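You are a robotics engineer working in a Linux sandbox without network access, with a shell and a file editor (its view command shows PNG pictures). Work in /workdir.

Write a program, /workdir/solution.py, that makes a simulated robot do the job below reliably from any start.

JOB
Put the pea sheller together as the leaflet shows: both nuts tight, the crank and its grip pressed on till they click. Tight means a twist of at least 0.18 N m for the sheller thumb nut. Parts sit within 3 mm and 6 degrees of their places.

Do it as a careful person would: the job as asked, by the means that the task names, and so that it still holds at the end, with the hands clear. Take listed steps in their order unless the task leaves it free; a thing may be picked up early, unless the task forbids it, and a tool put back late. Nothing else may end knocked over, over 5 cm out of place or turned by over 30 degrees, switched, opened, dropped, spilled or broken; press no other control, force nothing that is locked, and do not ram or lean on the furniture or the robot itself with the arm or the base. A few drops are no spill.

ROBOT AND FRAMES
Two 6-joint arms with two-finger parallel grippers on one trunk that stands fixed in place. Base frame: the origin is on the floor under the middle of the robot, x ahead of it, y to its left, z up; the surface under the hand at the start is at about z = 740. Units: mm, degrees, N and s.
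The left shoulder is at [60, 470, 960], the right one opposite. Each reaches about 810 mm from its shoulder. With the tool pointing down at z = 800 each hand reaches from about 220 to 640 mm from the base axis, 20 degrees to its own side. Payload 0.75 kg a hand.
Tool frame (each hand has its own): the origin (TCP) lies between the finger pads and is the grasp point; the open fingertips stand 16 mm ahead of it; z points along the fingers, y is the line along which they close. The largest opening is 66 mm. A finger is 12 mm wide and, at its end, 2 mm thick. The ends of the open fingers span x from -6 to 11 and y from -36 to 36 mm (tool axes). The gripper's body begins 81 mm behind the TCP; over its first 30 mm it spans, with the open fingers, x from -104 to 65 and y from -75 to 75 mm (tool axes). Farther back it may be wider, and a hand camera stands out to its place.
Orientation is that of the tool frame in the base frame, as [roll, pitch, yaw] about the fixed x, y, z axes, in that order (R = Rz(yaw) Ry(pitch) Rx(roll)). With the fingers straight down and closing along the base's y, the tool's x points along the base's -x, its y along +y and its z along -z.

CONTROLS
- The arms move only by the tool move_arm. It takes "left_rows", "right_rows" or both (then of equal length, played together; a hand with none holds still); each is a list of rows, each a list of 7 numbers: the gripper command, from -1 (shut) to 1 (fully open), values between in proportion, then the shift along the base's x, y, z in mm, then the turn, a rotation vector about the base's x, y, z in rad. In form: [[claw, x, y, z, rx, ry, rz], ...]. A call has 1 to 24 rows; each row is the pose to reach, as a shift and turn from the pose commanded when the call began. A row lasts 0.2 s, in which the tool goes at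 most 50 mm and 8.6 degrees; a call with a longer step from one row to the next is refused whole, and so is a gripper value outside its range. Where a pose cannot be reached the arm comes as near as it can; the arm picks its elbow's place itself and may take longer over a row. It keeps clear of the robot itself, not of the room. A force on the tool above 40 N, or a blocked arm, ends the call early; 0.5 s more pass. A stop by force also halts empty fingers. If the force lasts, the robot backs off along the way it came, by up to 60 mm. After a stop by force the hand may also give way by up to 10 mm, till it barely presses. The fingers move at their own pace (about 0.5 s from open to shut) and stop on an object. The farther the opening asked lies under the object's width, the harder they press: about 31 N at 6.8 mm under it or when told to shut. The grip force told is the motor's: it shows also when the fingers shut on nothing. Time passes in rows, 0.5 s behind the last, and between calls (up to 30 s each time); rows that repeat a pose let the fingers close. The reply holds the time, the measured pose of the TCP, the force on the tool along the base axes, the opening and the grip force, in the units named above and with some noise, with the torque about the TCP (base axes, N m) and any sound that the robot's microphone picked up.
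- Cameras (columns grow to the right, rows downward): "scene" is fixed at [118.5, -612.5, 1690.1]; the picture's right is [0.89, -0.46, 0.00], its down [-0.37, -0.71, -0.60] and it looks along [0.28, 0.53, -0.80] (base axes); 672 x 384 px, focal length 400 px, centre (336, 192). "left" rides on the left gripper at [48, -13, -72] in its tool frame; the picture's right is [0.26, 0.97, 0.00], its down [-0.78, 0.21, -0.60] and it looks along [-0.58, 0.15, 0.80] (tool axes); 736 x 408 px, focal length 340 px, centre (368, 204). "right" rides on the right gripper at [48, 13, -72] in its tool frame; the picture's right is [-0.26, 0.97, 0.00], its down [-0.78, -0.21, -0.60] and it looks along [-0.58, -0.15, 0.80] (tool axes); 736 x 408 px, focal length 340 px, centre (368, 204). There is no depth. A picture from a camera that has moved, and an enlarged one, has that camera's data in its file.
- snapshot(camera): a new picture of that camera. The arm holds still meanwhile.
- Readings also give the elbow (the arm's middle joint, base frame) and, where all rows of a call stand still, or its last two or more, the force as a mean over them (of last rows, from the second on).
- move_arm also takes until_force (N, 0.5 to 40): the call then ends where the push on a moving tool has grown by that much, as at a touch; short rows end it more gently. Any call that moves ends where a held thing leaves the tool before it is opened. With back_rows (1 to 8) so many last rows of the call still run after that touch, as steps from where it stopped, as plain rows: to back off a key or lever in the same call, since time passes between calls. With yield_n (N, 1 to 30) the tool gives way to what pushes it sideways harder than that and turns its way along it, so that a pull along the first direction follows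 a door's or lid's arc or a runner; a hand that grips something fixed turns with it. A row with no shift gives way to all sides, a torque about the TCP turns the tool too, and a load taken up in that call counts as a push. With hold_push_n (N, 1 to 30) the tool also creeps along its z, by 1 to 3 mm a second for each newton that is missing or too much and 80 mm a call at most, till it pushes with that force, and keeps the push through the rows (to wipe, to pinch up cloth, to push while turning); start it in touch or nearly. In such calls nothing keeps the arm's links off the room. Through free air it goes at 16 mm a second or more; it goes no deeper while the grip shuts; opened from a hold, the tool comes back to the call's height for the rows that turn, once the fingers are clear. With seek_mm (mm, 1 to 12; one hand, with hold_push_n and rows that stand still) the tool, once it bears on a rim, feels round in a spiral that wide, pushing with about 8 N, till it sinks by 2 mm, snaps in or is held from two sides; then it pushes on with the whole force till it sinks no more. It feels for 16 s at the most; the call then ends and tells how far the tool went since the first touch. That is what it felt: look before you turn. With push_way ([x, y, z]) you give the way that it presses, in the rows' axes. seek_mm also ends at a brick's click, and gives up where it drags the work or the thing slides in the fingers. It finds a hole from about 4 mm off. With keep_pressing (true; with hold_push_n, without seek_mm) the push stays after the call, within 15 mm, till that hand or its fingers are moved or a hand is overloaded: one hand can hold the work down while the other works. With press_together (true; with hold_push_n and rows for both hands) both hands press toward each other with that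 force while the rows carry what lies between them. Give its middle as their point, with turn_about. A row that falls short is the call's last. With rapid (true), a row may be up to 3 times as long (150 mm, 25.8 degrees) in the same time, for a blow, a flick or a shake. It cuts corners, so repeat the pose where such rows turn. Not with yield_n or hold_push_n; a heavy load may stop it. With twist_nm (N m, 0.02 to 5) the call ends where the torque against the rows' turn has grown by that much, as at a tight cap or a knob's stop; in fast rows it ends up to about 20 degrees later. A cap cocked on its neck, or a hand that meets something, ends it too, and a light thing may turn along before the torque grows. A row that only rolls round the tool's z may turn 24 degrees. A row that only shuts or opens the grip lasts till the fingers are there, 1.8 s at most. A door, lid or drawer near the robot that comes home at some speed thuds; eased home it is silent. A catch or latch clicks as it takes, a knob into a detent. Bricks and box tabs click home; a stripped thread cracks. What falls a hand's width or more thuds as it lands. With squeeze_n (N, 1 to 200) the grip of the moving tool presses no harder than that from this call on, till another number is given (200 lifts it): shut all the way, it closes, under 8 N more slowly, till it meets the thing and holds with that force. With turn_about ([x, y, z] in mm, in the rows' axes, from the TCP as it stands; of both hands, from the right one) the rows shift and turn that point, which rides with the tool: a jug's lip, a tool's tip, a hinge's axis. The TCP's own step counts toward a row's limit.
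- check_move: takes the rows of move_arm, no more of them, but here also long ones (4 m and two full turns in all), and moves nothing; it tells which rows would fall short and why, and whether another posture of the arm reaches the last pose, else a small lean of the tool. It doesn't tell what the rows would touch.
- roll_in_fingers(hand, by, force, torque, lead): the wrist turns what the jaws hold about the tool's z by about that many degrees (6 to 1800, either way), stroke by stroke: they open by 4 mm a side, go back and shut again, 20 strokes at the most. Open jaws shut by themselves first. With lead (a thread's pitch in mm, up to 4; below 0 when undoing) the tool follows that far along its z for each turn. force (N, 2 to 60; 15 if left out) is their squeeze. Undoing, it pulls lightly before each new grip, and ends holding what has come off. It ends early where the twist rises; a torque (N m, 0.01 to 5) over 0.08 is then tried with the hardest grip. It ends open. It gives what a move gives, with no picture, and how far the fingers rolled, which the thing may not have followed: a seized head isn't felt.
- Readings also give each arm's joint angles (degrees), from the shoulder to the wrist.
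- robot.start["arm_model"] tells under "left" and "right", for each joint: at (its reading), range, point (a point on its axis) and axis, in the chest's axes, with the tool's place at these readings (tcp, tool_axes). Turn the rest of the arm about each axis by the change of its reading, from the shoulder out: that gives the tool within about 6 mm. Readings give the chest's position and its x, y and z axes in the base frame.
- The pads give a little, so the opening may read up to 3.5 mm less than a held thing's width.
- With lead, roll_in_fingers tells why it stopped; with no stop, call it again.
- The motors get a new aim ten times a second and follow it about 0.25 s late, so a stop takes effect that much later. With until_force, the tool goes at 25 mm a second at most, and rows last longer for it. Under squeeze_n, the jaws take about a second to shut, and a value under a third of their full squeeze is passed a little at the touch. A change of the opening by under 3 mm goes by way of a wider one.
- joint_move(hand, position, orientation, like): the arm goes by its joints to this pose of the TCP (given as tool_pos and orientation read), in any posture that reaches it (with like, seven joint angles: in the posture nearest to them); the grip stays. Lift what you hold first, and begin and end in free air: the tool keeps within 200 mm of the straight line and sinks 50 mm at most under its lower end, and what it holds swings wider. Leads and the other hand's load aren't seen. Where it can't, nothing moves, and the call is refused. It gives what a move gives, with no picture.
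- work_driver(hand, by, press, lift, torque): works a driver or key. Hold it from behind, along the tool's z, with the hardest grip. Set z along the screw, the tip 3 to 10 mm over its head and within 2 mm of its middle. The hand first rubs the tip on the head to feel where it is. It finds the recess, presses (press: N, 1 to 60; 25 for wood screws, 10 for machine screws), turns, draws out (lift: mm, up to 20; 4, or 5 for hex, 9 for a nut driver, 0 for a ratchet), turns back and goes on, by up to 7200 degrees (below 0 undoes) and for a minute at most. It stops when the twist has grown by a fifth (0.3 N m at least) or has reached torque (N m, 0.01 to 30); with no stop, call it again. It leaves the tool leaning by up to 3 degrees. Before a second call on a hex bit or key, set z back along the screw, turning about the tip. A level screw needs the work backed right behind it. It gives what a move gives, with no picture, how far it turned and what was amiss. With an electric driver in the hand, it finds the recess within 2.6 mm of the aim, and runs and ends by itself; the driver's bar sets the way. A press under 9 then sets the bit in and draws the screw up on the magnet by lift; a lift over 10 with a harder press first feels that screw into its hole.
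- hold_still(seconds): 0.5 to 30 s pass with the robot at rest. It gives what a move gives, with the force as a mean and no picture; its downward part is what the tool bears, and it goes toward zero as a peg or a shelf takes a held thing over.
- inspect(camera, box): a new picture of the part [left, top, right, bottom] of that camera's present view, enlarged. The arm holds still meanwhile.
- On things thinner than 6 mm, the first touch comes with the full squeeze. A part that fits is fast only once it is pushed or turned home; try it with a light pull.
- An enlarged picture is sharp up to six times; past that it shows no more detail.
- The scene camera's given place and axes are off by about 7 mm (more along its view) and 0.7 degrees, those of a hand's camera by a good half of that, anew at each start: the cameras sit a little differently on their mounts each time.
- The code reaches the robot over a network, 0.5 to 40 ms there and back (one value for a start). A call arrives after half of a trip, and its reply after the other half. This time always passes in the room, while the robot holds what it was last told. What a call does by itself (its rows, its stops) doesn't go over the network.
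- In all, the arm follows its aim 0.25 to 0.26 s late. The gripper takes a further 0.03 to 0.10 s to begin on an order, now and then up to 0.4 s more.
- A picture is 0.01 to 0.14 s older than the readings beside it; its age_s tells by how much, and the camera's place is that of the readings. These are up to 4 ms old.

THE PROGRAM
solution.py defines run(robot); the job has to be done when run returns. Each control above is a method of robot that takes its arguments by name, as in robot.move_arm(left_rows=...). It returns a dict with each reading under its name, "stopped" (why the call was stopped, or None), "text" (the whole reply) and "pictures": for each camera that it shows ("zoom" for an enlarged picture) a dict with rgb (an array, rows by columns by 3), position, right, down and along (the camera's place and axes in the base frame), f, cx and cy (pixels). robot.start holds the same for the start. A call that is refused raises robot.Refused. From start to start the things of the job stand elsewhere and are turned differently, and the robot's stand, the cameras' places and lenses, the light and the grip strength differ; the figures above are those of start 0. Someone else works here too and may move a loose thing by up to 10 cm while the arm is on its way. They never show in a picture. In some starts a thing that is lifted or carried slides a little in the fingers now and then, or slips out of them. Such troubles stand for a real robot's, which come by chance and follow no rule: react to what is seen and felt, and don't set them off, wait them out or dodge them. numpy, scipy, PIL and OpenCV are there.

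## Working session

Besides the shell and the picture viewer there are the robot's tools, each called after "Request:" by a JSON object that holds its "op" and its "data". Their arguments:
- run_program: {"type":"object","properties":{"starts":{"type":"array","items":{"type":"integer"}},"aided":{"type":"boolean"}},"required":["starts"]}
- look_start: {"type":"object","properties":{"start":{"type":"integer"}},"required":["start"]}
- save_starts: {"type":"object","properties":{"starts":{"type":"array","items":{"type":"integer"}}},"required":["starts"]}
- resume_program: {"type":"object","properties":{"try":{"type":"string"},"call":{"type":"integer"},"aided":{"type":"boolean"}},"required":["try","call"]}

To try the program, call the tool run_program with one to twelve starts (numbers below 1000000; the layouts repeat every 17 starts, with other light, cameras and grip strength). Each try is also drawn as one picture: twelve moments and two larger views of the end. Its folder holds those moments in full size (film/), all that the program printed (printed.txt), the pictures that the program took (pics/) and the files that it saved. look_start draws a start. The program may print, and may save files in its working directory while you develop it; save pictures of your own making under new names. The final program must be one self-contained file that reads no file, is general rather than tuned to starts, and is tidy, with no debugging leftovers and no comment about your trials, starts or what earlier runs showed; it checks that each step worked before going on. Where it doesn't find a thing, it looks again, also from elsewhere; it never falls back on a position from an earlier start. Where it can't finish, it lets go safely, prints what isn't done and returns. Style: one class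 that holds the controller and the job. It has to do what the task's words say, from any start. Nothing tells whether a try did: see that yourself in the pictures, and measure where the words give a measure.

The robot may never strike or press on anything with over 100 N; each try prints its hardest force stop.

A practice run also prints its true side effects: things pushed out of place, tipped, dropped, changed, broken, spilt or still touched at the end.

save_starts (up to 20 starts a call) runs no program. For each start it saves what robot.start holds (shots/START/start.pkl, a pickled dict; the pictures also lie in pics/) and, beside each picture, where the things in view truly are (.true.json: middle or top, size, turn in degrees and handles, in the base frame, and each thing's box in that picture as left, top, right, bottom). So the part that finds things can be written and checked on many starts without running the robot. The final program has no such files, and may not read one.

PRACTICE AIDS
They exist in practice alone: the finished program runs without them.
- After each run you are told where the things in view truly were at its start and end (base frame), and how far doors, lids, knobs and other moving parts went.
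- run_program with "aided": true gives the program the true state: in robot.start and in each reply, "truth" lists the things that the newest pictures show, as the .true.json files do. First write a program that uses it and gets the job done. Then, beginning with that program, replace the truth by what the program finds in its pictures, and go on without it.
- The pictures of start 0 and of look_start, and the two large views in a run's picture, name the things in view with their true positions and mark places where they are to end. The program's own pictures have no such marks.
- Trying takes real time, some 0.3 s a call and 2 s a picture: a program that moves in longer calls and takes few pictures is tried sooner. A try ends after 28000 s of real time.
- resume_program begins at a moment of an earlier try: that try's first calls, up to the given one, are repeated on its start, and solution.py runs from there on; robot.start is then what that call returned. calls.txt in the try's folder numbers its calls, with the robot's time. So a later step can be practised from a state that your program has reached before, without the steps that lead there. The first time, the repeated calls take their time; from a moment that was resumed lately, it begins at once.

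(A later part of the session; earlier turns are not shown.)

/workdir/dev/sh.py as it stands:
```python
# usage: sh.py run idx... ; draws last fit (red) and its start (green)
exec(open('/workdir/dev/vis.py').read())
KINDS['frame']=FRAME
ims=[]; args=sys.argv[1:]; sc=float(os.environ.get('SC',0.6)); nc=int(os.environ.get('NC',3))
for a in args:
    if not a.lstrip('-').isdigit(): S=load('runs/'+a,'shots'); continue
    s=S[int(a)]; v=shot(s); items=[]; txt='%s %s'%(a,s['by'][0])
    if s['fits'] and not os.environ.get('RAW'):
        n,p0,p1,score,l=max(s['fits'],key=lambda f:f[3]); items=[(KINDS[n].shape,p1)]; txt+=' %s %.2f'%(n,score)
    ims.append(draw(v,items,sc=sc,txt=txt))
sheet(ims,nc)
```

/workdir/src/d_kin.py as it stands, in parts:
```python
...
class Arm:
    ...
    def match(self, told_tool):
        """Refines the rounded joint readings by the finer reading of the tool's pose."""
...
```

```bash
cd /workdir && grep -n "roll\|SETBACK\|=====\|!!" runs/027_start22/o.txt | sed -n '/thumb nut/,$p' | head -70 | cut -c1-230
```

```text
634:===== [776 1045s] thumb nut cpu 251 wall 1922
635:[777 1050s] !! move_arm ['stops so far: 1, the hardest at 40 N']
636:[778 1051s] !! move_arm ['stops so far: 1, the hardest at 40 N']
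637:[779 1053s] !! move_arm ['stops so far: 1, the hardest at 40 N']
639:[781 1055s] !! move_arm ['stops so far: 1, the hardest at 40 N']
640:[782 1056s] !! move_arm ['stops so far: 1, the hardest at 40 N']
641:[784 1057s] !! move_arm ['stops so far: 1, the hardest at 40 N']
642:[785 1058s] !! move_arm ['stops so far: 1, the hardest at 40 N']
643:[786 1059s] !! move_arm ['stops so far: 1, the hardest at 40 N']
644:[787 1061s] !! move_arm ['stops so far: 1, the hardest at 40 N']
647:[789 1067s] !! move_arm ['stops so far: 1, the hardest at 40 N']
648:[790 1070s] !! move_arm ['stops so far: 1, the hardest at 40 N']
651:[793 1072s] !! move_arm ['stops so far: 1, the hardest at 40 N']
653:[794 1073s] !! move_arm ['stops so far: 1, the hardest at 40 N']
654:[795 1073s] !! move_arm ['stops so far: 1, the hardest at 40 N']
656:[796 1074s] !! move_arm ['stops so far: 1, the hardest at 40 N']
657:[797 1075s] !! move_arm ['stops so far: 1, the hardest at 40 N']
658:[798 1076s] !! move_arm ['stops so far: 1, the hardest at 40 N']
659:[799 1077s] !! move_arm ['stops so far: 1, the hardest at 40 N']
660:[800 1082s] !! move_arm ['stops so far: 1, the hardest at 40 N']
661:[801 1086s] !! move_arm ['stops so far: 1, the hardest at 40 N']
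663:[803 1087s] !! move_arm ['stops so far: 1, the hardest at 40 N']
664:[804 1088s] !! move_arm ['stops so far: 1, the hardest at 40 N']
665:[805 1089s] !! move_arm ['stops so far: 1, the hardest at 40 N']
666:[806 1092s] !! move_arm ['stops so far: 1, the hardest at 40 N']
667:[806 1092s] roll 310 False J6 154.54 at [-62.4  19.1 172. ] tilt 0.6 F [ 0.2 -1.3 10.1] M [0.22, 0.11, 0.07] w 25.9 33.1
668:[807 1094s] !! move_arm ['stops so far: 1, the hardest at 40 N']
669:[808 1098s] !! move_arm ['stops so far: 1, the hardest at 40 N']
670:[808 1098s] roll back -153.52 [-65.1  20.2 169.1]
671:[809 1098s] !! move_arm ['stops so far: 1, the hardest at 40 N']
672:[810 1099s] !! move_arm ['stops so far: 1, the hardest at 40 N']
673:[811 1103s] !! move_arm ['stops so far: 1, the hardest at 40 N']
674:[811 1103s] roll 309 False J6 154.6 at [-64.2  16.8 174.7] tilt 0.5 F [-3.6  2.7 -2. ] M [0.01, 0.02, 0.09] w 25.6 32.5
675:[812 1104s] !! move_arm ['stops so far: 1, the hardest at 40 N']
676:[813 1104s] !! move_arm ['stops so far: 1, the hardest at 40 N']
677:[814 1108s] !! move_arm ['stops so far: 1, the hardest at 40 N']
678:[814 1108s] roll back -153.9 [-62.   19.6 167.8]
679:[815 1109s] !! move_arm ['stops so far: 1, the hardest at 40 N']
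680:[816 1110s] !! move_arm ['stops so far: 1, the hardest at 40 N']
681:[817 1113s] !! move_arm ['stops so far: 1, the hardest at 40 N']
682:[817 1113s] roll 308 False J6 154.48 at [-64.3  19.4 173.6] tilt 0.5 F [ 4.2 -3.8  0.3] M [0.25, 0.14, 0.07] w 25.1 33.3
683:[818 1114s] !! move_arm ['stops so far: 1, the hardest at 40 N']
684:[819 1117s] !! move_arm ['stops so far: 1, the hardest at 40 N']
685:[819 1117s] roll back -154.01 [-62.8  21.  175.3]
686:[820 1118s] !! move_arm ['stops so far: 1, the hardest at 40 N']
687:[821 1119s] !! move_arm ['stops so far: 1, the hardest at 40 N']
688:[822 1122s] !! move_arm ['stops so far: 1, the hardest at 40 N']
689:[822 1122s] roll 308 False J6 154.62 at [-63.8  19.8 170.7] tilt 0.8 F [-1.4  0.4  4.5] M [0.14, 0.0, 0.06] w 24.8 33.0
690:[823 1124s] !! move_arm ['stops so far: 1, the hardest at 40 N']
691:[824 1127s] !! move_arm ['stops so far: 1, the hardest at 40 N']
692:[824 1127s] roll back -153.75 [-63.4  19.7 167.2]
693:[825 1128s] !! move_arm ['stops so far: 1, the hardest at 40 N']
694:[826 1129s] !! move_arm ['stops so far: 1, the hardest at 40 N']
695:[827 1132s] !! move_arm ['stops so far: 1, the hardest at 40 N']
696:[827 1132s] roll 308 False J6 154.3 at [-64.5  19.5 172.1] tilt 0.7 F [ 2.5 -1.7 -5.3] M [0.04, 0.12, 0.03] w 25.0 32.8
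697:[828 1133s] !! move_arm ['stops so far: 1, the hardest at 40 N']
698:[829 1137s] !! move_arm ['stops so far: 1, the hardest at 40 N']
699:[829 1137s] roll back -154.3 [-62.1  21.8 174.4]
700:[830 1138s] !! move_arm ['stops so far: 1, the hardest at 40 N']
701:[831 1139s] !! move_arm ['stops so far: 1, the hardest at 40 N']
702:[832 1142s] !! move_arm ['stops so far: 1, the hardest at 40 N']
703:[832 1142s] roll 309 False J6 154.28 at [-64.6  18.9 166.9] tilt 1.4 F [-2.3  1.3  2.3] M [0.27, 0.05, 0.02] w 25.1 32.8
704:[833 1143s] !! move_arm ['stops so far: 1, the hardest at 40 N']
705:[834 1144s] !! move_arm ['stops so far: 1, the hardest at 40 N']
706:[835 1148s] !! move_arm ['stops so far: 1, the hardest at 40 N']
707:[835 1148s] roll back -154.23 [-60.6  19.8 171. ]
708:[836 1148s] !! move_arm ['stops so far: 1, the hardest at 40 N']
709:[837 1149s] !! move_arm ['stops so far: 1, the hardest at 40 N']
710:[838 1150s] !! move_arm ['stops so far: 1, the hardest at 40 N']
711:[839 1154s] !! move_arm ['stops so far: 1, the hardest at 40 N']
```

```bash
cd /workdir && grep -n "roll\|SETBACK\|=====\|!!" runs/027_start24/o.txt | sed -n '/===== .*thumb nut/,$p' | head -50 | cut -c1-230
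```

```text
220:===== [805 1096s] thumb nut cpu 306 wall 2072
225:===== [821 1117s] route cpu 320 wall 2110
226:[821 1117s] SETBACK no clear way for the arm v 280 ['install', 'fit_part', 'mount', 'insert', 'bring', 'travel', 'route', 'route']
227:===== [821 1117s] setback cpu 320 wall 2110
241:[870 1214s] roll 310 False J6 154.21 at [-64.5  20.3 172.4] tilt 0.3 F [-2.9 -3.1  1.4] M [0.06, -0.35, 0.02] w 25.4 33.2
242:[872 1218s] roll back -154.6 [-65.   21.7 169.3]
243:[876 1224s] roll 310 False J6 154.42 at [-64.4  20.5 172.4] tilt 0.5 F [-2.4 -4.   0.5] M [-0.08, -0.11, 0.03] w 25.1 32.9
244:[878 1228s] roll back -154.38 [-62.1  19.1 175.5]
245:[881 1234s] roll 309 False J6 154.13 at [-62.6  20.  172.4] tilt 0.7 F [-0.4 -2.2  0.2] M [-0.02, -0.27, -0.03] w 25.7 33.0
246:[883 1238s] roll back -154.12 [-63.3  21.2 171. ]
247:[885 1242s] roll 310 False J6 154.4 at [-64.   20.2 169.9] tilt 0.3 F [-3.8 -3.6 -0.3] M [0.04, -0.34, 0.05] w 25.7 32.9
248:[887 1247s] roll back -153.78 [-63.5  20.5 170. ]
249:[889 1251s] roll 309 False J6 154.13 at [-63.6  20.  168.9] tilt 0.4 F [-2.  -3.6 -0.2] M [-0.01, -0.28, 0.04] w 25.1 32.8
250:[891 1255s] roll back -154.28 [-62.5  21.8 168.9]
251:[894 1260s] roll 310 False J6 154.34 at [-64.   20.  169.5] tilt 0.4 F [-2.6 -3.  -1.5] M [0.01, -0.29, 0.07] w 25.3 33.0
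252:[896 1265s] roll back -154.2 [-63.5  20.5 171.1]
253:[902 1272s] roll 310 False J6 154.12 at [-64.1  20.4 166.8] tilt 0.7 F [-0.7 -1.1 -5. ] M [0.14, -0.26, 0.03] w 25.7 33.2
254:[904 1277s] roll back -154.32 [-63.8  21.6 168.4]
255:[907 1280s] !! move_arm ['stopped in row 4 (right hand): the torque grew by the amount asked; the commanded pose is now the measured one']
256:[907 1280s] roll 310 True J6 -108.6 at [-62.6  21.1 169.2] tilt 1.2 F [-0.8 -1.1  2.9] M [-0.28, 0.1, -0.21] w 25.7 32.9
257:[910 1282s] roll back -155.15 [-60.6  19.9 170.2]
258:[915 1288s] !! move_arm ['stopped in row 4 (right hand): the torque grew by the amount asked; the commanded pose is now the measured one']
259:[915 1288s] roll 60 True J6 -143.35 at [-63.1  20.9 169.3] tilt 0.6 F [-0.2 -0.2  0.8] M [-0.18, 0.03, -0.14] w 25.6 32.6
262:===== [921 1292s] thumb nut cpu 340 wall 2467
271:[962 1339s] roll 310 False J6 154.37 at [ 61.5  19.3 181. ] tilt 0.5 F [ 0.1 -2.4  1.1] M [0.06, 0.08, -0.01] w 25.0 33.4
272:[965 1344s] roll back -154.08 [ 63.3  21.6 171. ]
273:[969 1350s] roll 309 False J6 154.76 at [ 64.   21.1 175. ] tilt 0.8 F [ 3.7 -5.5 -2.7] M [0.09, 0.12, 0.06] w 25.1 33.2
274:[972 1355s] roll back -154.8 [ 64.7  21.8 168.5]
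275:[976 1361s] roll 309 False J6 154.35 at [ 62.8  18.5 173.4] tilt 0.5 F [-1.3  0.2  0.4] M [0.29, 0.06, 0.06] w 25.0 33.1
276:[979 1366s] roll back -154.1 [ 63.2  21.8 168.8]
277:[983 1372s] roll 309 False J6 154.11 at [ 63.4  19.4 172.4] tilt 0.5 F [ 5.  -7.  -1.2] M [0.09, 0.08, 0.04] w 25.3 33.1
278:[985 1376s] roll back -153.95 [ 64.9  18.4 173.5]
279:[988 1382s] roll 309 False J6 154.81 at [ 63.   18.5 169.1] tilt 0.5 F [-1.9  2.3  7.5] M [0.03, 0.01, -0.01] w 25.2 33.1
280:[991 1387s] roll back -154.43 [ 63.6  21.8 174.5]
281:[995 1394s] roll 309 False J6 154.78 at [ 63.9  20.1 169.4] tilt 0.3 F [ 1.6 -4.2 -0.3] M [0.21, 0.02, 0.03] w 26.1 33.3
282:[997 1398s] roll back -154.7 [ 64.6  21.8 165.3]
283:[1001 1404s] roll 310 False J6 154.28 at [ 63.8  19.4 169.5] tilt 0.6 F [-2.3  1.1 -1. ] M [0.17, -0.03, 0.03] w 25.4 33.4
284:[1005 1409s] roll back -154.59 [ 59.5  22.5 165.3]
285:[1009 1415s] roll 309 False J6 154.27 at [ 63.2  18.5 169.6] tilt 0.9 F [ 0.  -1.8 -4.2] M [-0.06, -0.05, 0.06] w 24.9 33.6
286:[1011 1419s] roll back -154.22 [ 63.4  19.3 165.8]
287:[1016 1425s] !! move_arm ['stopped in row 7 (left hand): the torque grew by the amount asked; the commanded pose is now the measured one']
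288:[1016 1425s] roll 309 True J6 -32.12 at [ 64.9  20.9 166.6] tilt 0.5 F [ 1.4 -0.6  1.8] M [-0.22, 0.05, -0.37] w 25.3 33.0
289:[1020 1429s] roll back -155.41 [ 59.8  15.3 177.2]
290:[1026 1436s] !! move_arm ['stopped in row 6 (left hand): the torque grew by the amount asked; the commanded pose is now the measured one']
291:[1026 1436s] roll 60 True J6 -133.85 at [ 60.6  21.3 165.9] tilt 0.8 F [ 0.   0.4 -0.2] M [0.07, 0.17, -0.12] w 25.0 32.8
294:===== [1032 1440s] crank cpu 343 wall 2735
313:[1111 1565s] SETBACK as it is held, the crank can't be set down there v 315 ['install', 'fit_part', 'put_down', 'bring']
314:===== [1111 1565s] setback cpu 381 wall 2901
338:[1208 1724s] SETBACK as it is held, the crank can't be set down there v 334 ['install', 'fit_part', 'put_down', 'bring']
339:===== [1208 1724s] setback cpu 418 wall 3118
```

```bash
cd /workdir && for s in 17 18 19 20 21 22 23 24 25 26 27 31; do echo "--- $s"; awk '/===== .* green roller/{p=1} /===== .* pressure block/{p=0} p' runs/027_start$s/o.txt | grep "feed\|misfit\|gauge" | head -12 | grep "feed\|misfit" | cut -c1-170; done
```

```text
--- 17
[376 461s] feed False [-3.   0.1 22.5] [0.4 0.8 2.2] calls 10
[393 488s] feed False [-0.2  2.3 33.6] [-0.   0.2  0.4] calls 7
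[407 503s] feed True [ 0.2 -0.2 -1.6] [0.1 0.2 0.2] calls 4
[413 508s] misfit green roller 0.74 638 [-0.1 -0.6  0.   0.4 -1.   0.7] TRUE [ 1.  -1.   0.5] yaw 90 tilt 90  v 169
[438 542s] feed True [-1.2 -0.7  2.7] [0.5 0.5 0. ] calls 5
[444 547s] misfit cream roller 0.66 628 [-0.1  0.1  0.   0.5 -0.1 -1.1] TRUE [-1.   0.   0.5] yaw -87 tilt 90  v 176
--- 18
[380 469s] feed True [-0.4  0.9  0.3] [ 0.5  0.1 -0.3] calls 9
[386 474s] misfit green roller 0.75 699 [-0.5  0.  -0.   0.1  0.6 -1.3] TRUE [0.  0.8 0.5] yaw 91 tilt 90  v 149
[410 509s] feed True [ 1.6 -0.   3.2] [-0.3 -0.3 -0.1] calls 5
[416 513s] misfit cream roller 0.62 731 [-0.1 -1.8  0.  -1.4  0.5  1.2] TRUE [2.  1.  0.5] yaw -89 tilt 90  v 156
--- 19
[499 652s] feed True [-0.3 -1.1  0.4] [-0.1 -0.   0.4] calls 4
[505 657s] misfit green roller 0.71 738 [ 0.2  0.2 -0.   1.2 -0.7 -0.3] TRUE [ 0.  -0.8  0.5] yaw -90 tilt 90  v 225
[535 706s] feed False [0.7 1.9 8.1] [0.6 0.4 0.4] calls 8
[548 718s] feed True [-0.   0.1  0.1] [ 0.  -0.2  0.1] calls 3
[554 723s] misfit cream roller 0.7 703 [-0.1 -0.8 -0.   0.1  0.3  0. ] TRUE [0.  0.  0.5] yaw 105 tilt 90  v 234
--- 20
[558 751s] feed True [-1.2  0.6 -1.1] [-0.  -0.3 -0.3] calls 4
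[564 755s] misfit green roller 0.69 700 [-0.4 -0.2  0.   0.5 -0.1 -1.1] TRUE [-1.  -0.6  0.5] yaw 91 tilt 90  v 210
[596 804s] feed False [0.7 1.9 9.2] [-0.8 -0.7 -0.5] calls 7
[609 824s] feed False [2.3 1.1 9.4] [-0.6 -0.6  0. ] calls 7
[621 844s] feed True [ 2.3 -0.   4.3] [-0.6 -0.4  0.2] calls 7
[627 849s] misfit cream roller 0.6 716 [ 0.  -7.1  0.  -7.8 -0.   0.8] TRUE [4.  1.1 4.5] yaw 28 tilt 97  v 221
--- 21
--- 22
[457 635s] feed True [0.3 0.3 1. ] [ 0.2  0.3 -0. ] calls 9
[463 640s] misfit green roller 0.68 695 [ 0.4 -0.3  0.   0.6  0.8  0.6] TRUE [-0.   1.2  0.5] yaw 90 tilt 90  v 158
[485 674s] feed True [0.8 0.7 2.7] [-0.1 -0.3  0.4] calls 5
[491 678s] misfit cream roller 0.7 693 [ 0.3 -2.4 -0.  -4.4  0.5  0.3] TRUE [1.  1.  2.5] yaw 48 tilt 94  v 165
--- 23
[449 582s] feed True [ 0.6  0.2 -0. ] [0.3 0.2 0. ] calls 5
[455 587s] misfit green roller 0.78 699 [-0.1 -0.1  0.  -0.2  1.  -0.2] TRUE [-0.  -0.2  0.5] yaw 90 tilt 90  v 190
[488 636s] feed True [-0.7  0.9  4.1] [ 0.2  0.3 -0.4] calls 6
[494 641s] misfit cream roller 0.78 633 [ 0.4  5.  -0.1 -5.1  0.2 -2.2] TRUE [-2.   0.   4.5] yaw -180 tilt 97  v 197
[497 647s] misfit cream roller 0.82 712 [-0.3  6.9 -0.  -1.5  0.3 -1.3] TRUE [-2.   0.   4.5] yaw -180 tilt 97  v 199
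[500 651s] misfit cream roller 0.8 441 [-0.2  7.1  0.4 -4.7 -0.5 -2.4] TRUE [-2.   0.   4.5] yaw -180 tilt 97  v 201
[503 655s] misfit cream roller 0.69 570 [-0.3  6.7 -0.  -1.1 -0.4 -2.4] TRUE [-2.   0.   4.5] yaw -180 tilt 97  v 203
--- 24
[501 678s] feed True [-0.4  0.3  0.1] [ 0.3 -0.3 -0.4] calls 4
[507 683s] misfit green roller 0.64 612 [ 2.7  2.9  0.  -0.  -0.1 -1.5] TRUE [-1.  -1.   0.5] yaw -90 tilt 90  v 209
[531 720s] feed False [-1.5 -1.7  7.8] [0.9 1.  0.4] calls 5
[543 737s] feed True [-1.1 -1.   3.7] [0.6 0.7 0.2] calls 6
[549 742s] misfit cream roller 0.66 729 [-0.3  2.4 -0.  -2.1 -0.2 -0.2] TRUE [0.  0.  0.5] yaw -90 tilt 90  v 218
--- 25
[515 696s] feed False [ 1.   1.4 40.7] [ 0.1 -0.1  0. ] calls 5
[526 717s] feed False [ 2.4  0.9 40. ] [ 0.4  0.3 -0.2] calls 5
[546 752s] feed True [0.2 0.6 1.4] [ 0.5  0.  -0.3] calls 11
[552 757s] misfit green roller 0.69 645 [ 0.  -0.1  0.   0.2  1.2  0.8] TRUE [1.  1.5 0.5] yaw -90 tilt 90  v 207
[577 787s] feed True [0.5 0.5 0.5] [0.2 0.3 0.2] calls 4
[583 792s] misfit cream roller 0.65 732 [-0.2 -1.4  0.  -1.1  0.4  0.2] TRUE [-0.   1.   0.5] yaw 93 tilt 90  v 214
--- 26
[630 820s] feed True [1.  0.3 1.2] [ 0.1  0.3 -0. ] calls 5
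[636 824s] misfit green roller 0.76 704 [-0.2 -0.1  0.   0.6 -0.1  1.2] TRUE [1.  0.2 0.5] yaw -90 tilt 90  v 320
[658 858s] feed True [ 0.9 -0.4  0.1] [-0.3 -0.  -0.1] calls 3
[664 862s] misfit cream roller 0.81 696 [-0.3 -0.1  0.  -0.7 -0.1  1.6] TRUE [ 1.  -1.   0.5] yaw 90 tilt 90  v 327
--- 27
[587 729s] feed False [-3.5 -0.4 22.9] [0.4 1.  1.7] calls 12
[598 743s] feed True [ 1.4  0.2 -0.7] [-0.2 -0.3 -0. ] calls 4
[604 748s] misfit green roller 0.65 514 [-0.8 -1.5 -0.   0.2  2.4  1.8] TRUE [2.1 0.8 0.5] yaw -90 tilt 90  v 294
[627 789s] feed True [-0.1 -0.4  0.5] [ 0.4  0.2 -0.4] calls 6
[633 794s] misfit cream roller 0.73 644 [-0.3  0.8  0.   0.8 -0.7 -1.1] TRUE [-1.1 -0.9  0.5] yaw 90 tilt 90  v 301
--- 31
[425 531s] feed False [-3.9  2.6 22.8] [0.1 0.7 1.8] calls 9
[442 556s] feed True [-0.9  2.8  2. ] [-0.4 -0.2  0.4] calls 9
[448 562s] misfit green roller 0.83 567 [-0.7 -0.3  0.   1.9 -0.  -0.3] TRUE [ 0.  -0.   0.5] yaw -89 tilt 90  v 181
[472 592s] feed True [-0.1  0.2  1.8] [ 0.2  0.2 -0.2] calls 4
[478 598s] misfit cream roller 0.74 632 [-0.3 -0.   0.   1.8  0.  -1.1] TRUE [-1.   0.1  0.5] yaw 91 tilt 90  v 188
```

```bash
cd /workdir && grep -h "SETBACK" runs/027_start*/o.txt | sed 's/.*SETBACK //; s/ v [0-9]* .*//' | sort | uniq -c | sort -rn; for s in 17 18 19 20 21 22 23 24 25 26 27 31; do echo "--- $s $(tail -1 runs/027_start$s/o.txt)"; grep "SETBACK" runs/027_start$s/o.txt | head -7 | cut -c1-100; done
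```

```text
     35 no clear way for the arm
     16 the fingers didn't close on the thumb nut as they should
     12 the pod guide isn't where it was
      7 the frame isn't where it was
      5 the fingers met something on the way to the bearing fork
      3 the crank grip isn't where it was
      2 the spring isn't where it was
      2 the spring has moved
      2 the fingers met something on the way to the pod guide
      2 the cream roller isn't where it was
      2 the cream roller doesn't sit in its seat
      2 the bearing fork has left the fingers
      2 no grasp reaches the bearing fork
      2 as it is held, the white pea catcher can't be set down there
      2 as it is held, the crank can't be set down there
      1 the white pea catcher has moved
      1 the thumb nut isn't where it was
      1 the pod guide has moved
      1 the fingers met something on the way to the pressure block
      1 the fingers didn't close on the white pea catcher as they should
      1 the bearing fork isn't where it was
      1 the arm was stopped: stopped in row 2 (right hand): the force on the tool passed its limit at 40 N (the readings are from after the stop); the commanded pose is now the measured one
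      1 the arm was stopped: stopped in row 1 (left hand): the force on the tool passed its limit at 40 N (the readings are from after the stop); the commanded pose is now the measured one
      1 the arm was stopped: out of reach
      1 no grasp reaches the spring
--- 17 ===== [1188 1602s] end cpu 265 wall 2734
[615 780s] SETBACK the fingers met something on the way to the pod guide v 213 ['install', 'fit_part
[783 1023s] SETBACK the fingers didn't close on the thumb nut as they should v 238 ['install', 'tigh
[800 1051s] SETBACK the frame isn't where it was v 245 ['install', 'tighten', 'check_frame']
[817 1079s] SETBACK the frame isn't where it was v 252 ['install', 'tighten', 'check_frame']
[834 1107s] SETBACK the frame isn't where it was v 259 ['install', 'tighten', 'check_frame']
[851 1134s] SETBACK the frame isn't where it was v 266 ['install', 'tighten', 'check_frame']
[868 1162s] SETBACK the frame isn't where it was v 273 ['install', 'tighten', 'check_frame']
--- 18 ===== [823 1030s] end cpu 221 wall 1888
[259 332s] SETBACK the bearing fork has left the fingers v 117 ['install', 'fit_part', 'mount', 'ins
[608 743s] SETBACK no clear way for the arm v 196 ['install', 'fit_part', 'put_down', 'bring', 'trav
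[649 806s] SETBACK the pod guide isn't where it was v 205 ['install', 'fit_part', 'prepare']
[663 825s] SETBACK the pod guide isn't where it was v 212 ['install', 'fit_part', 'prepare']
[678 844s] SETBACK the pod guide isn't where it was v 220 ['install', 'fit_part', 'prepare']
[693 863s] SETBACK the pod guide isn't where it was v 228 ['install', 'fit_part', 'prepare']
[707 881s] SETBACK the pod guide isn't where it was v 235 ['install', 'fit_part', 'prepare']
--- 19 ===== [1067 1416s] end cpu 268 wall 2680
[332 398s] SETBACK no clear way for the arm v 187 ['install', 'fit_part', 'mount', 'insert', 'bring'
[386 485s] SETBACK the fingers met something on the way to the bearing fork v 200 ['install', 'fit_p
[399 513s] SETBACK the fingers met something on the way to the bearing fork v 203 ['install', 'fit_p
--- 20 ===== [3409 3912s] end cpu 1049 wall 6632
[130 133s] SETBACK the thumb nut isn't where it was v 102 ['site_frame', 'prepare']
[224 283s] SETBACK the fingers met something on the way to the bearing fork v 131 ['site_frame', 'pi
[403 555s] SETBACK the bearing fork isn't where it was v 167 ['install', 'fit_part', 'prepare']
[636 860s] SETBACK the cream roller doesn't sit in its seat v 227 ['install', 'verify']
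[641 874s] SETBACK the cream roller isn't where it was v 229 ['install', 'fit_part', 'prepare']
--- 21 ===== [528 678s] end cpu 243 wall 1459
[204 245s] SETBACK no clear way for the arm v 114 ['install', 'fit_part', 'mount', 'insert', 'bring'
[226 275s] SETBACK no clear way for the arm v 121 ['install', 'fit_part', 'mount', 'insert', 'bring'
[249 304s] SETBACK no clear way for the arm v 128 ['install', 'fit_part', 'mount', 'insert', 'bring'
[275 338s] SETBACK no clear way for the arm v 135 ['install', 'fit_part', 'mount', 'insert', 'bring'
[298 368s] SETBACK no clear way for the arm v 142 ['install', 'fit_part', 'mount', 'insert', 'bring'
[324 399s] SETBACK no clear way for the arm v 149 ['install', 'fit_part', 'mount', 'insert', 'bring'
[347 431s] SETBACK no clear way for the arm v 156 ['install', 'fit_part', 'mount', 'insert', 'bring'
--- 22 ===== [1090 1488s] end cpu 274 wall 2569
[226 294s] SETBACK the arm was stopped: stopped in row 2 (right hand): the force on the tool passed 
[378 518s] SETBACK the fingers met something on the way to the bearing fork v 143 ['install', 'fit_p
[671 908s] SETBACK no clear way for the arm v 207 ['install', 'fit_part', 'put_down', 'bring', 'trav
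[699 950s] SETBACK no clear way for the arm v 214 ['install', 'fit_part', 'put_down', 'bring', 'trav
[910 1237s] SETBACK the fingers didn't close on the thumb nut as they should v 246 ['install', 'tigh
[922 1254s] SETBACK the fingers didn't close on the thumb nut as they should v 248 ['install', 'tigh
[936 1273s] SETBACK the fingers didn't close on the thumb nut as they should v 250 ['install', 'tigh
--- 23 ===== [3996 4522s] end cpu 1245 wall 7459
[503 655s] SETBACK the cream roller doesn't sit in its seat v 203 ['install', 'verify']
[508 667s] SETBACK the cream roller isn't where it was v 205 ['install', 'fit_part', 'prepare']
--- 24 ===== [1352 1950s] end cpu 467 wall 3581
[261 327s] SETBACK no clear way for the arm v 149 ['install', 'fit_part', 'mount', 'insert', 'bring'
[287 363s] SETBACK no clear way for the arm v 156 ['install', 'fit_part', 'mount', 'insert', 'bring'
[313 406s] SETBACK no clear way for the arm v 163 ['install', 'fit_part', 'mount', 'insert', 'bring'
[335 434s] SETBACK no clear way for the arm v 170 ['install', 'fit_part', 'mount', 'insert', 'bring'
[360 465s] SETBACK no clear way for the arm v 177 ['install', 'fit_part', 'mount', 'insert', 'bring'
[612 836s] SETBACK the fingers met something on the way to the pressure block v 231 ['install', 'fit
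[714 975s] SETBACK the fingers met something on the way to the pod guide v 255 ['install', 'fit_part
--- 25 ===== [1136 1544s] end cpu 289 wall 2808
[260 330s] SETBACK the fingers didn't close on the white pea catcher as they should v 141 ['install'
[268 342s] SETBACK the white pea catcher has moved v 144 ['install', 'fit_part', 'pick']
[282 361s] SETBACK as it is held, the white pea catcher can't be set down there v 148 ['install', 'f
[310 399s] SETBACK no clear way for the arm v 156 ['install', 'fit_part', 'mount', 'insert', 'bring'
[907 1230s] SETBACK the arm was stopped: stopped in row 1 (left hand): the force on the tool passed 
[938 1275s] SETBACK the fingers didn't close on the thumb nut as they should v 275 ['install', 'tigh
--- 26 ===== [1333 1809s] end cpu 397 wall 3843
[515 657s] SETBACK no grasp reaches the bearing fork v 272 ['install', 'fit_part', 'prepare', 'plan'
[546 703s] SETBACK the fingers met something on the way to the bearing fork v 289 ['install', 'fit_p
[549 708s] SETBACK no grasp reaches the bearing fork v 290 ['install', 'fit_part', 'prepare', 'plan'
[763 996s] SETBACK no grasp reaches the spring v 350 ['install', 'fit_part', 'prepare', 'plan']
[787 1037s] SETBACK the spring has moved v 366 ['install', 'fit_part', 'pick']
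[980 1341s] SETBACK the frame isn't where it was v 402 ['install', 'fit_part', 'mount', 'insert', 'c
--- 27 ===== [1405 1845s] end cpu 396 wall 3460
[390 433s] SETBACK the arm was stopped: out of reach v 244 ['install', 'fit_part', 'mount', 'insert'
[507 609s] SETBACK the bearing fork has left the fingers v 268 ['install', 'fit_part', 'mount', 'ins
[717 915s] SETBACK the spring isn't where it was v 320 ['install', 'fit_part', 'prepare']
[767 986s] SETBACK the spring has moved v 338 ['install', 'fit_part', 'pick']
[772 997s] SETBACK the spring isn't where it was v 340 ['install', 'fit_part', 'prepare']
[841 1086s] SETBACK the pod guide has moved v 359 ['install', 'fit_part', 'pick']
[1180 1591s] SETBACK no clear way for the arm v 406 ['install', 'fit_part', 'mount', 'insert', 'brin
--- 31 ===== [1354 1887s] end cpu 430 wall 3333
[281 337s] SETBACK no clear way for the arm v 147 ['install', 'fit_part', 'mount', 'insert', 'bring'
[967 1300s] SETBACK no clear way for the arm v 270 ['install', 'fit_part', 'mount', 'insert', 'bring
[993 1340s] SETBACK no clear way for the arm v 277 ['install', 'fit_part', 'mount', 'insert', 'bring
[1018 1380s] SETBACK no clear way for the arm v 284 ['install', 'fit_part', 'mount', 'insert', 'brin
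[1042 1419s] SETBACK no clear way for the arm v 291 ['install', 'fit_part', 'mount', 'insert', 'brin
[1070 1462s] SETBACK no clear way for the arm v 298 ['install', 'fit_part', 'mount', 'insert', 'brin
[1098 1507s] SETBACK no clear way for the arm v 305 ['install', 'fit_part', 'mount', 'insert', 'brin
```

```bash
cd /workdir && cat > /tmp/a.py <<'E'
import re,glob,numpy as np,collections
D=collections.defaultdict(list)
for f in sorted(glob.glob('/workdir/runs/027_start*/o.txt')):
    for l in open(f):
        m=re.match(r'\[(\d+) .*misfit ([a-z ]+) ([\d.]+) (\d+) \[(.*?)\] (.*)',l)
        if m:
            e=np.array(m[5].split(),float); D[m[2]].append((float(m[3]),np.linalg.norm(e[:3]),np.linalg.norm(e[3:]),f.split('/')[-2][9:]+':'+m[1],m[6][:60],e))
for k,v in D.items():
    a=np.array([x[:3] for x in v]); print(k,len(v),'score',np.percentile(a[:,0],[0,10,50]).round(2),'deg',np.percentile(a[:,1],[50,90,100]).round(1),'mm',np.percentile(a[:,2],[50,90,100]).round(1))
    for x in v:
        if (x[1]>3 or x[2]>3 or x[0]<0.45) and 'roller' not in k: print('    ',x[0],x[5],x[3],x[4])
E
python3 /tmp/a.py
```

```text
white pea catcher 11 score [0.46 0.55 0.72] deg [0.6 1.7 2.3] mm [1.8 2.8 3. ]
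     0.77 [-0.4  0.4  0.2 -1.5 -0.1  2.6] 23:329 TRUE [-1.1  0.1  2.4] yaw -180 tilt 0  v 162
yellow hull catcher 12 score [0.47 0.6  0.7 ] deg [0.8 1.9 4.5] mm [1.6 3.8 4.7]
     0.47 [-0.6 -0.9 -0.2  0.1 -0.3  4.7] 18:244 TRUE [2.4 0.9 2.4] yaw -180 tilt 0  v 113
     0.59 [-4.5 -0.5  0.1 -0.3 -0.9  3.8] 20:376 TRUE [-1.2 -1.1  2.4] yaw -180 tilt 0  v 162
bearing fork 22 score [0.57 0.71 0.77] deg [0.5 1.8 4.9] mm [1.1 1.8 2.1]
     0.86 [ 2.9  0.4  3.9 -0.3 -0.8  0.6] 24:442 TRUE [ 0.  -1.   0.9] yaw -180 tilt 0  v 195
green roller 11 score [0.64 0.65 0.71] deg [0.5 1.7 4. ] mm [1.4 1.9 3. ]
cream roller 17 score [0.31 0.58 0.7 ] deg [2.4 7.1 8.6] mm [2.1 5.7 7.8]
pressure block 18 score [0.58 0.62 0.68] deg [1.7 3.9 4.2] mm [0.6 1.6 1.8]
     0.7 [-1.1  3.1  0.3 -0.8  0.4  1.4] 18:486 TRUE [ 1.  -0.1  2.4] yaw -180 tilt 4  v 170
     0.69 [ 0.5  3.9  0.  -0.1 -0.9 -0.1] 22:548 TRUE [ 0.  -0.9  2.5] yaw -180 tilt 4  v 179
     0.73 [ 0.5  3.8  0.2 -0.5 -0.7  1. ] 26:737 TRUE [0.  0.1 2.5] yaw -180 tilt 4  v 343
     0.72 [ 1.3 -3.2  0.2  0.7 -0.9  0.8] 27:667 TRUE [-0.2  0.4  2.5] yaw 0 tilt 4  v 308
     0.77 [-0.9 -4.1  0.1  0.6  0.5 -0.1] 31:511 TRUE [-0.2  0.4  2.5] yaw -180 tilt 4  v 195
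spring 19 score [0.47 0.49 0.61] deg [2.5 4.3 4.5] mm [ 1.6  3.3 11.1]
     0.61 [ 3.2  1.8 -0.  -1.3  0.4  2.3] 17:538 TRUE [-1.   1.   1.9] yaw -20 tilt 0  v 197
     0.73 [3.3 3.1 0.  0.3 0.3 1.7] 18:528 TRUE [ 2.  -1.   1.9] yaw -134 tilt 0  v 179
     0.65 [-0.9  3.   0.  -0.2  0.5 -0.6] 18:556 TRUE [ 2.  -0.1  1.9] yaw 46 tilt 4  v 186
     0.73 [ 0.   0.6  0.  -0.1 -1.6 11. ] 19:646 TRUE [-1.  -0.1  1.9] yaw 20 tilt 0  v 255
     0.59 [-2.1  3.1 -0.  -0.6 -0.1  3.1] 19:649 TRUE [-1.  -0.1  1.9] yaw 20 tilt 0  v 257
     0.67 [-3.7 -2.   0.   1.1 -1.1  2.7] 26:820 TRUE [ 0.  -0.9  1.9] yaw -136 tilt 0  v 374
     0.63 [ 3.8  2.5 -0.  -0.8  1.   2.5] 27:834 TRUE [-0.7  0.7  1.9] yaw 43 tilt 0  v 357
     0.49 [ 2.1  3.2  0.  -0.8  0.3  2. ] 31:571 TRUE [-1.2  0.5  1.9] yaw 169 tilt 4  v 209
     0.63 [ 3.9  0.4  0.  -1.3 -0.5  3.4] 31:598 TRUE [-0.7  0.7  1.9] yaw 45 tilt 180  v 216
pod guide 17 score [0.53 0.63 0.7 ] deg [0.4 1.4 2.2] mm [1.  1.5 2. ]
bridge 8 score [0.65 0.68 0.76] deg [0.5 0.9 1.2] mm [1.  1.3 1.3]
thumb nut 15 score [0.64 0.65 0.71] deg [1.7 2.4 2.9] mm [1.  2.4 3.4]
     0.7 [0.5 1.6 0.  1.1 0.  2.8] 24:1032 TRUE [-1.   1.   0.8] yaw -26 tilt 0  v 300
     0.71 [ 0.3 -2.3  0.   2.9 -0.1  1.8] 27:1140 TRUE [-0.6 -0.3  0.8] yaw -92 tilt 0  v 399
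crank 7 score [0.56 0.58 0.64] deg [0.8 1.3 1.5] mm [1.5 1.9 2. ]
crank grip 7 score [0.53 0.54 0.61] deg [0.9 1.3 1.5] mm [1.5 3.4 3.5]
     0.61 [ 1.4 -0.4 -0.   0.7 -1.4 -3.1] 24:1351 none v 365
     0.65 [ 1.1 -0.2 -0.   0.5 -1.5 -3. ] 27:1404 TRUE [-2.8 -1.4  0.5] yaw -90 tilt 90  v 510
```

```bash
cd /workdir && SC=0.5 NC=4 python3 dev/sh.py 027_start18 205 212 027_start20 227 228 229 230 027_start23 204 205 027_start22 246 247 248 249
```

```text
(no output)
```

View /workdir/v/a.png

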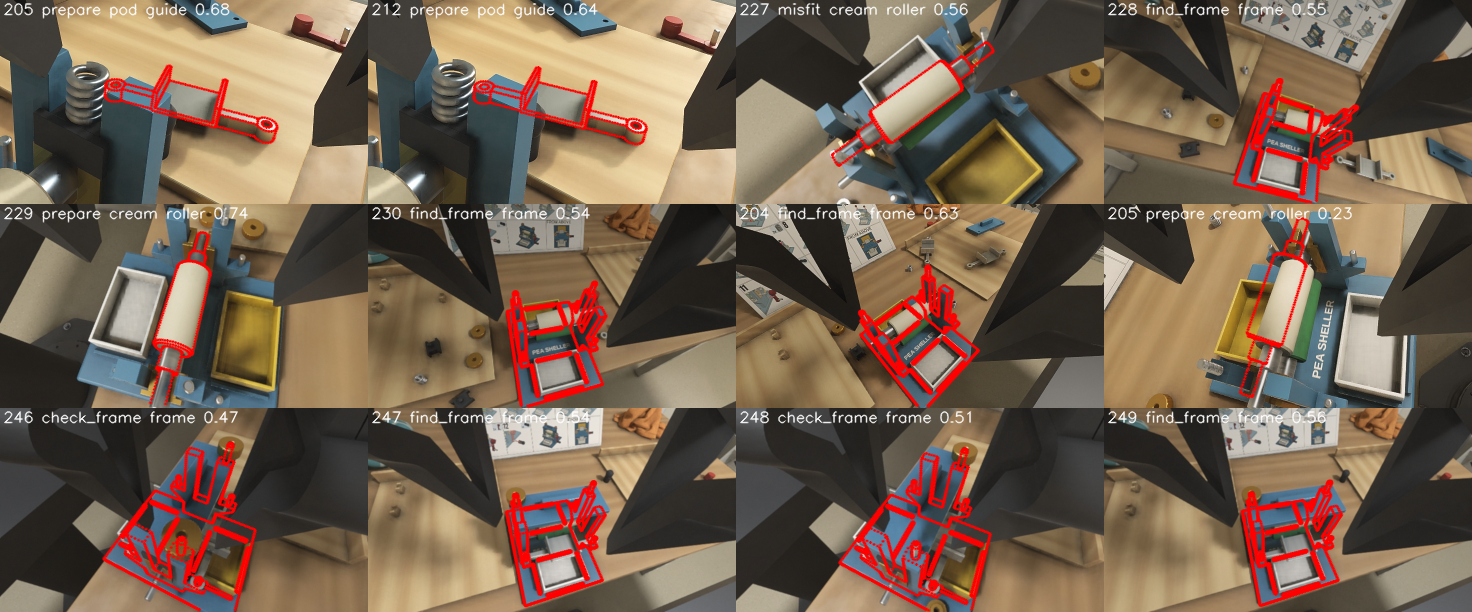

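```bash
cd /workdir && grep -n "\[9[6-8][0-9] " runs/027_start26/o.txt | cut -c1-200 | head -20; SC=0.5 NC=4 python3 dev/sh.py 027_start26 400 401 402 403 027_start17 238 239 240 241 242 243 244 245
```

```text
190:[965 1316s] feed False [3.  4.3 5. ] [-0.   0.2 -0.2] calls 10
191:[967 1318s]   sight 0.56 120 [ 0.   0.1  0.2 -0.9  0.3  0.1] v 400
192:[968 1318s] gauge 0.82 308 d [  1.  -28.1   0.    0.7  -0.1  -2.4] w 11.5 v 401
193:[971 1328s]   settle True [-0.4 -0.1  0.6] [-0.3  0.2  0.1] n 1
194:[978 1340s] feed False [-1.9 -0.  12.7] [-0.1  1.1 -1.1] calls 7
195:[980 1341s]   sight 0.0 0 None v 402
196:[980 1341s] SETBACK the frame isn't where it was v 402 ['install', 'fit_part', 'mount', 'insert', 'check_frame']
197:===== [980 1341s] setback cpu 354 wall 2723
198:[981 1341s] gauge 0.81 306 d [-0.5 -0.   0.2 -0.  -0.   0.1] w 11.5 v 403
199:[982 1341s] gauge 0.81 308 d [ 0. -0.  0.  0.  0.  0.] w 11.5 v 404
```

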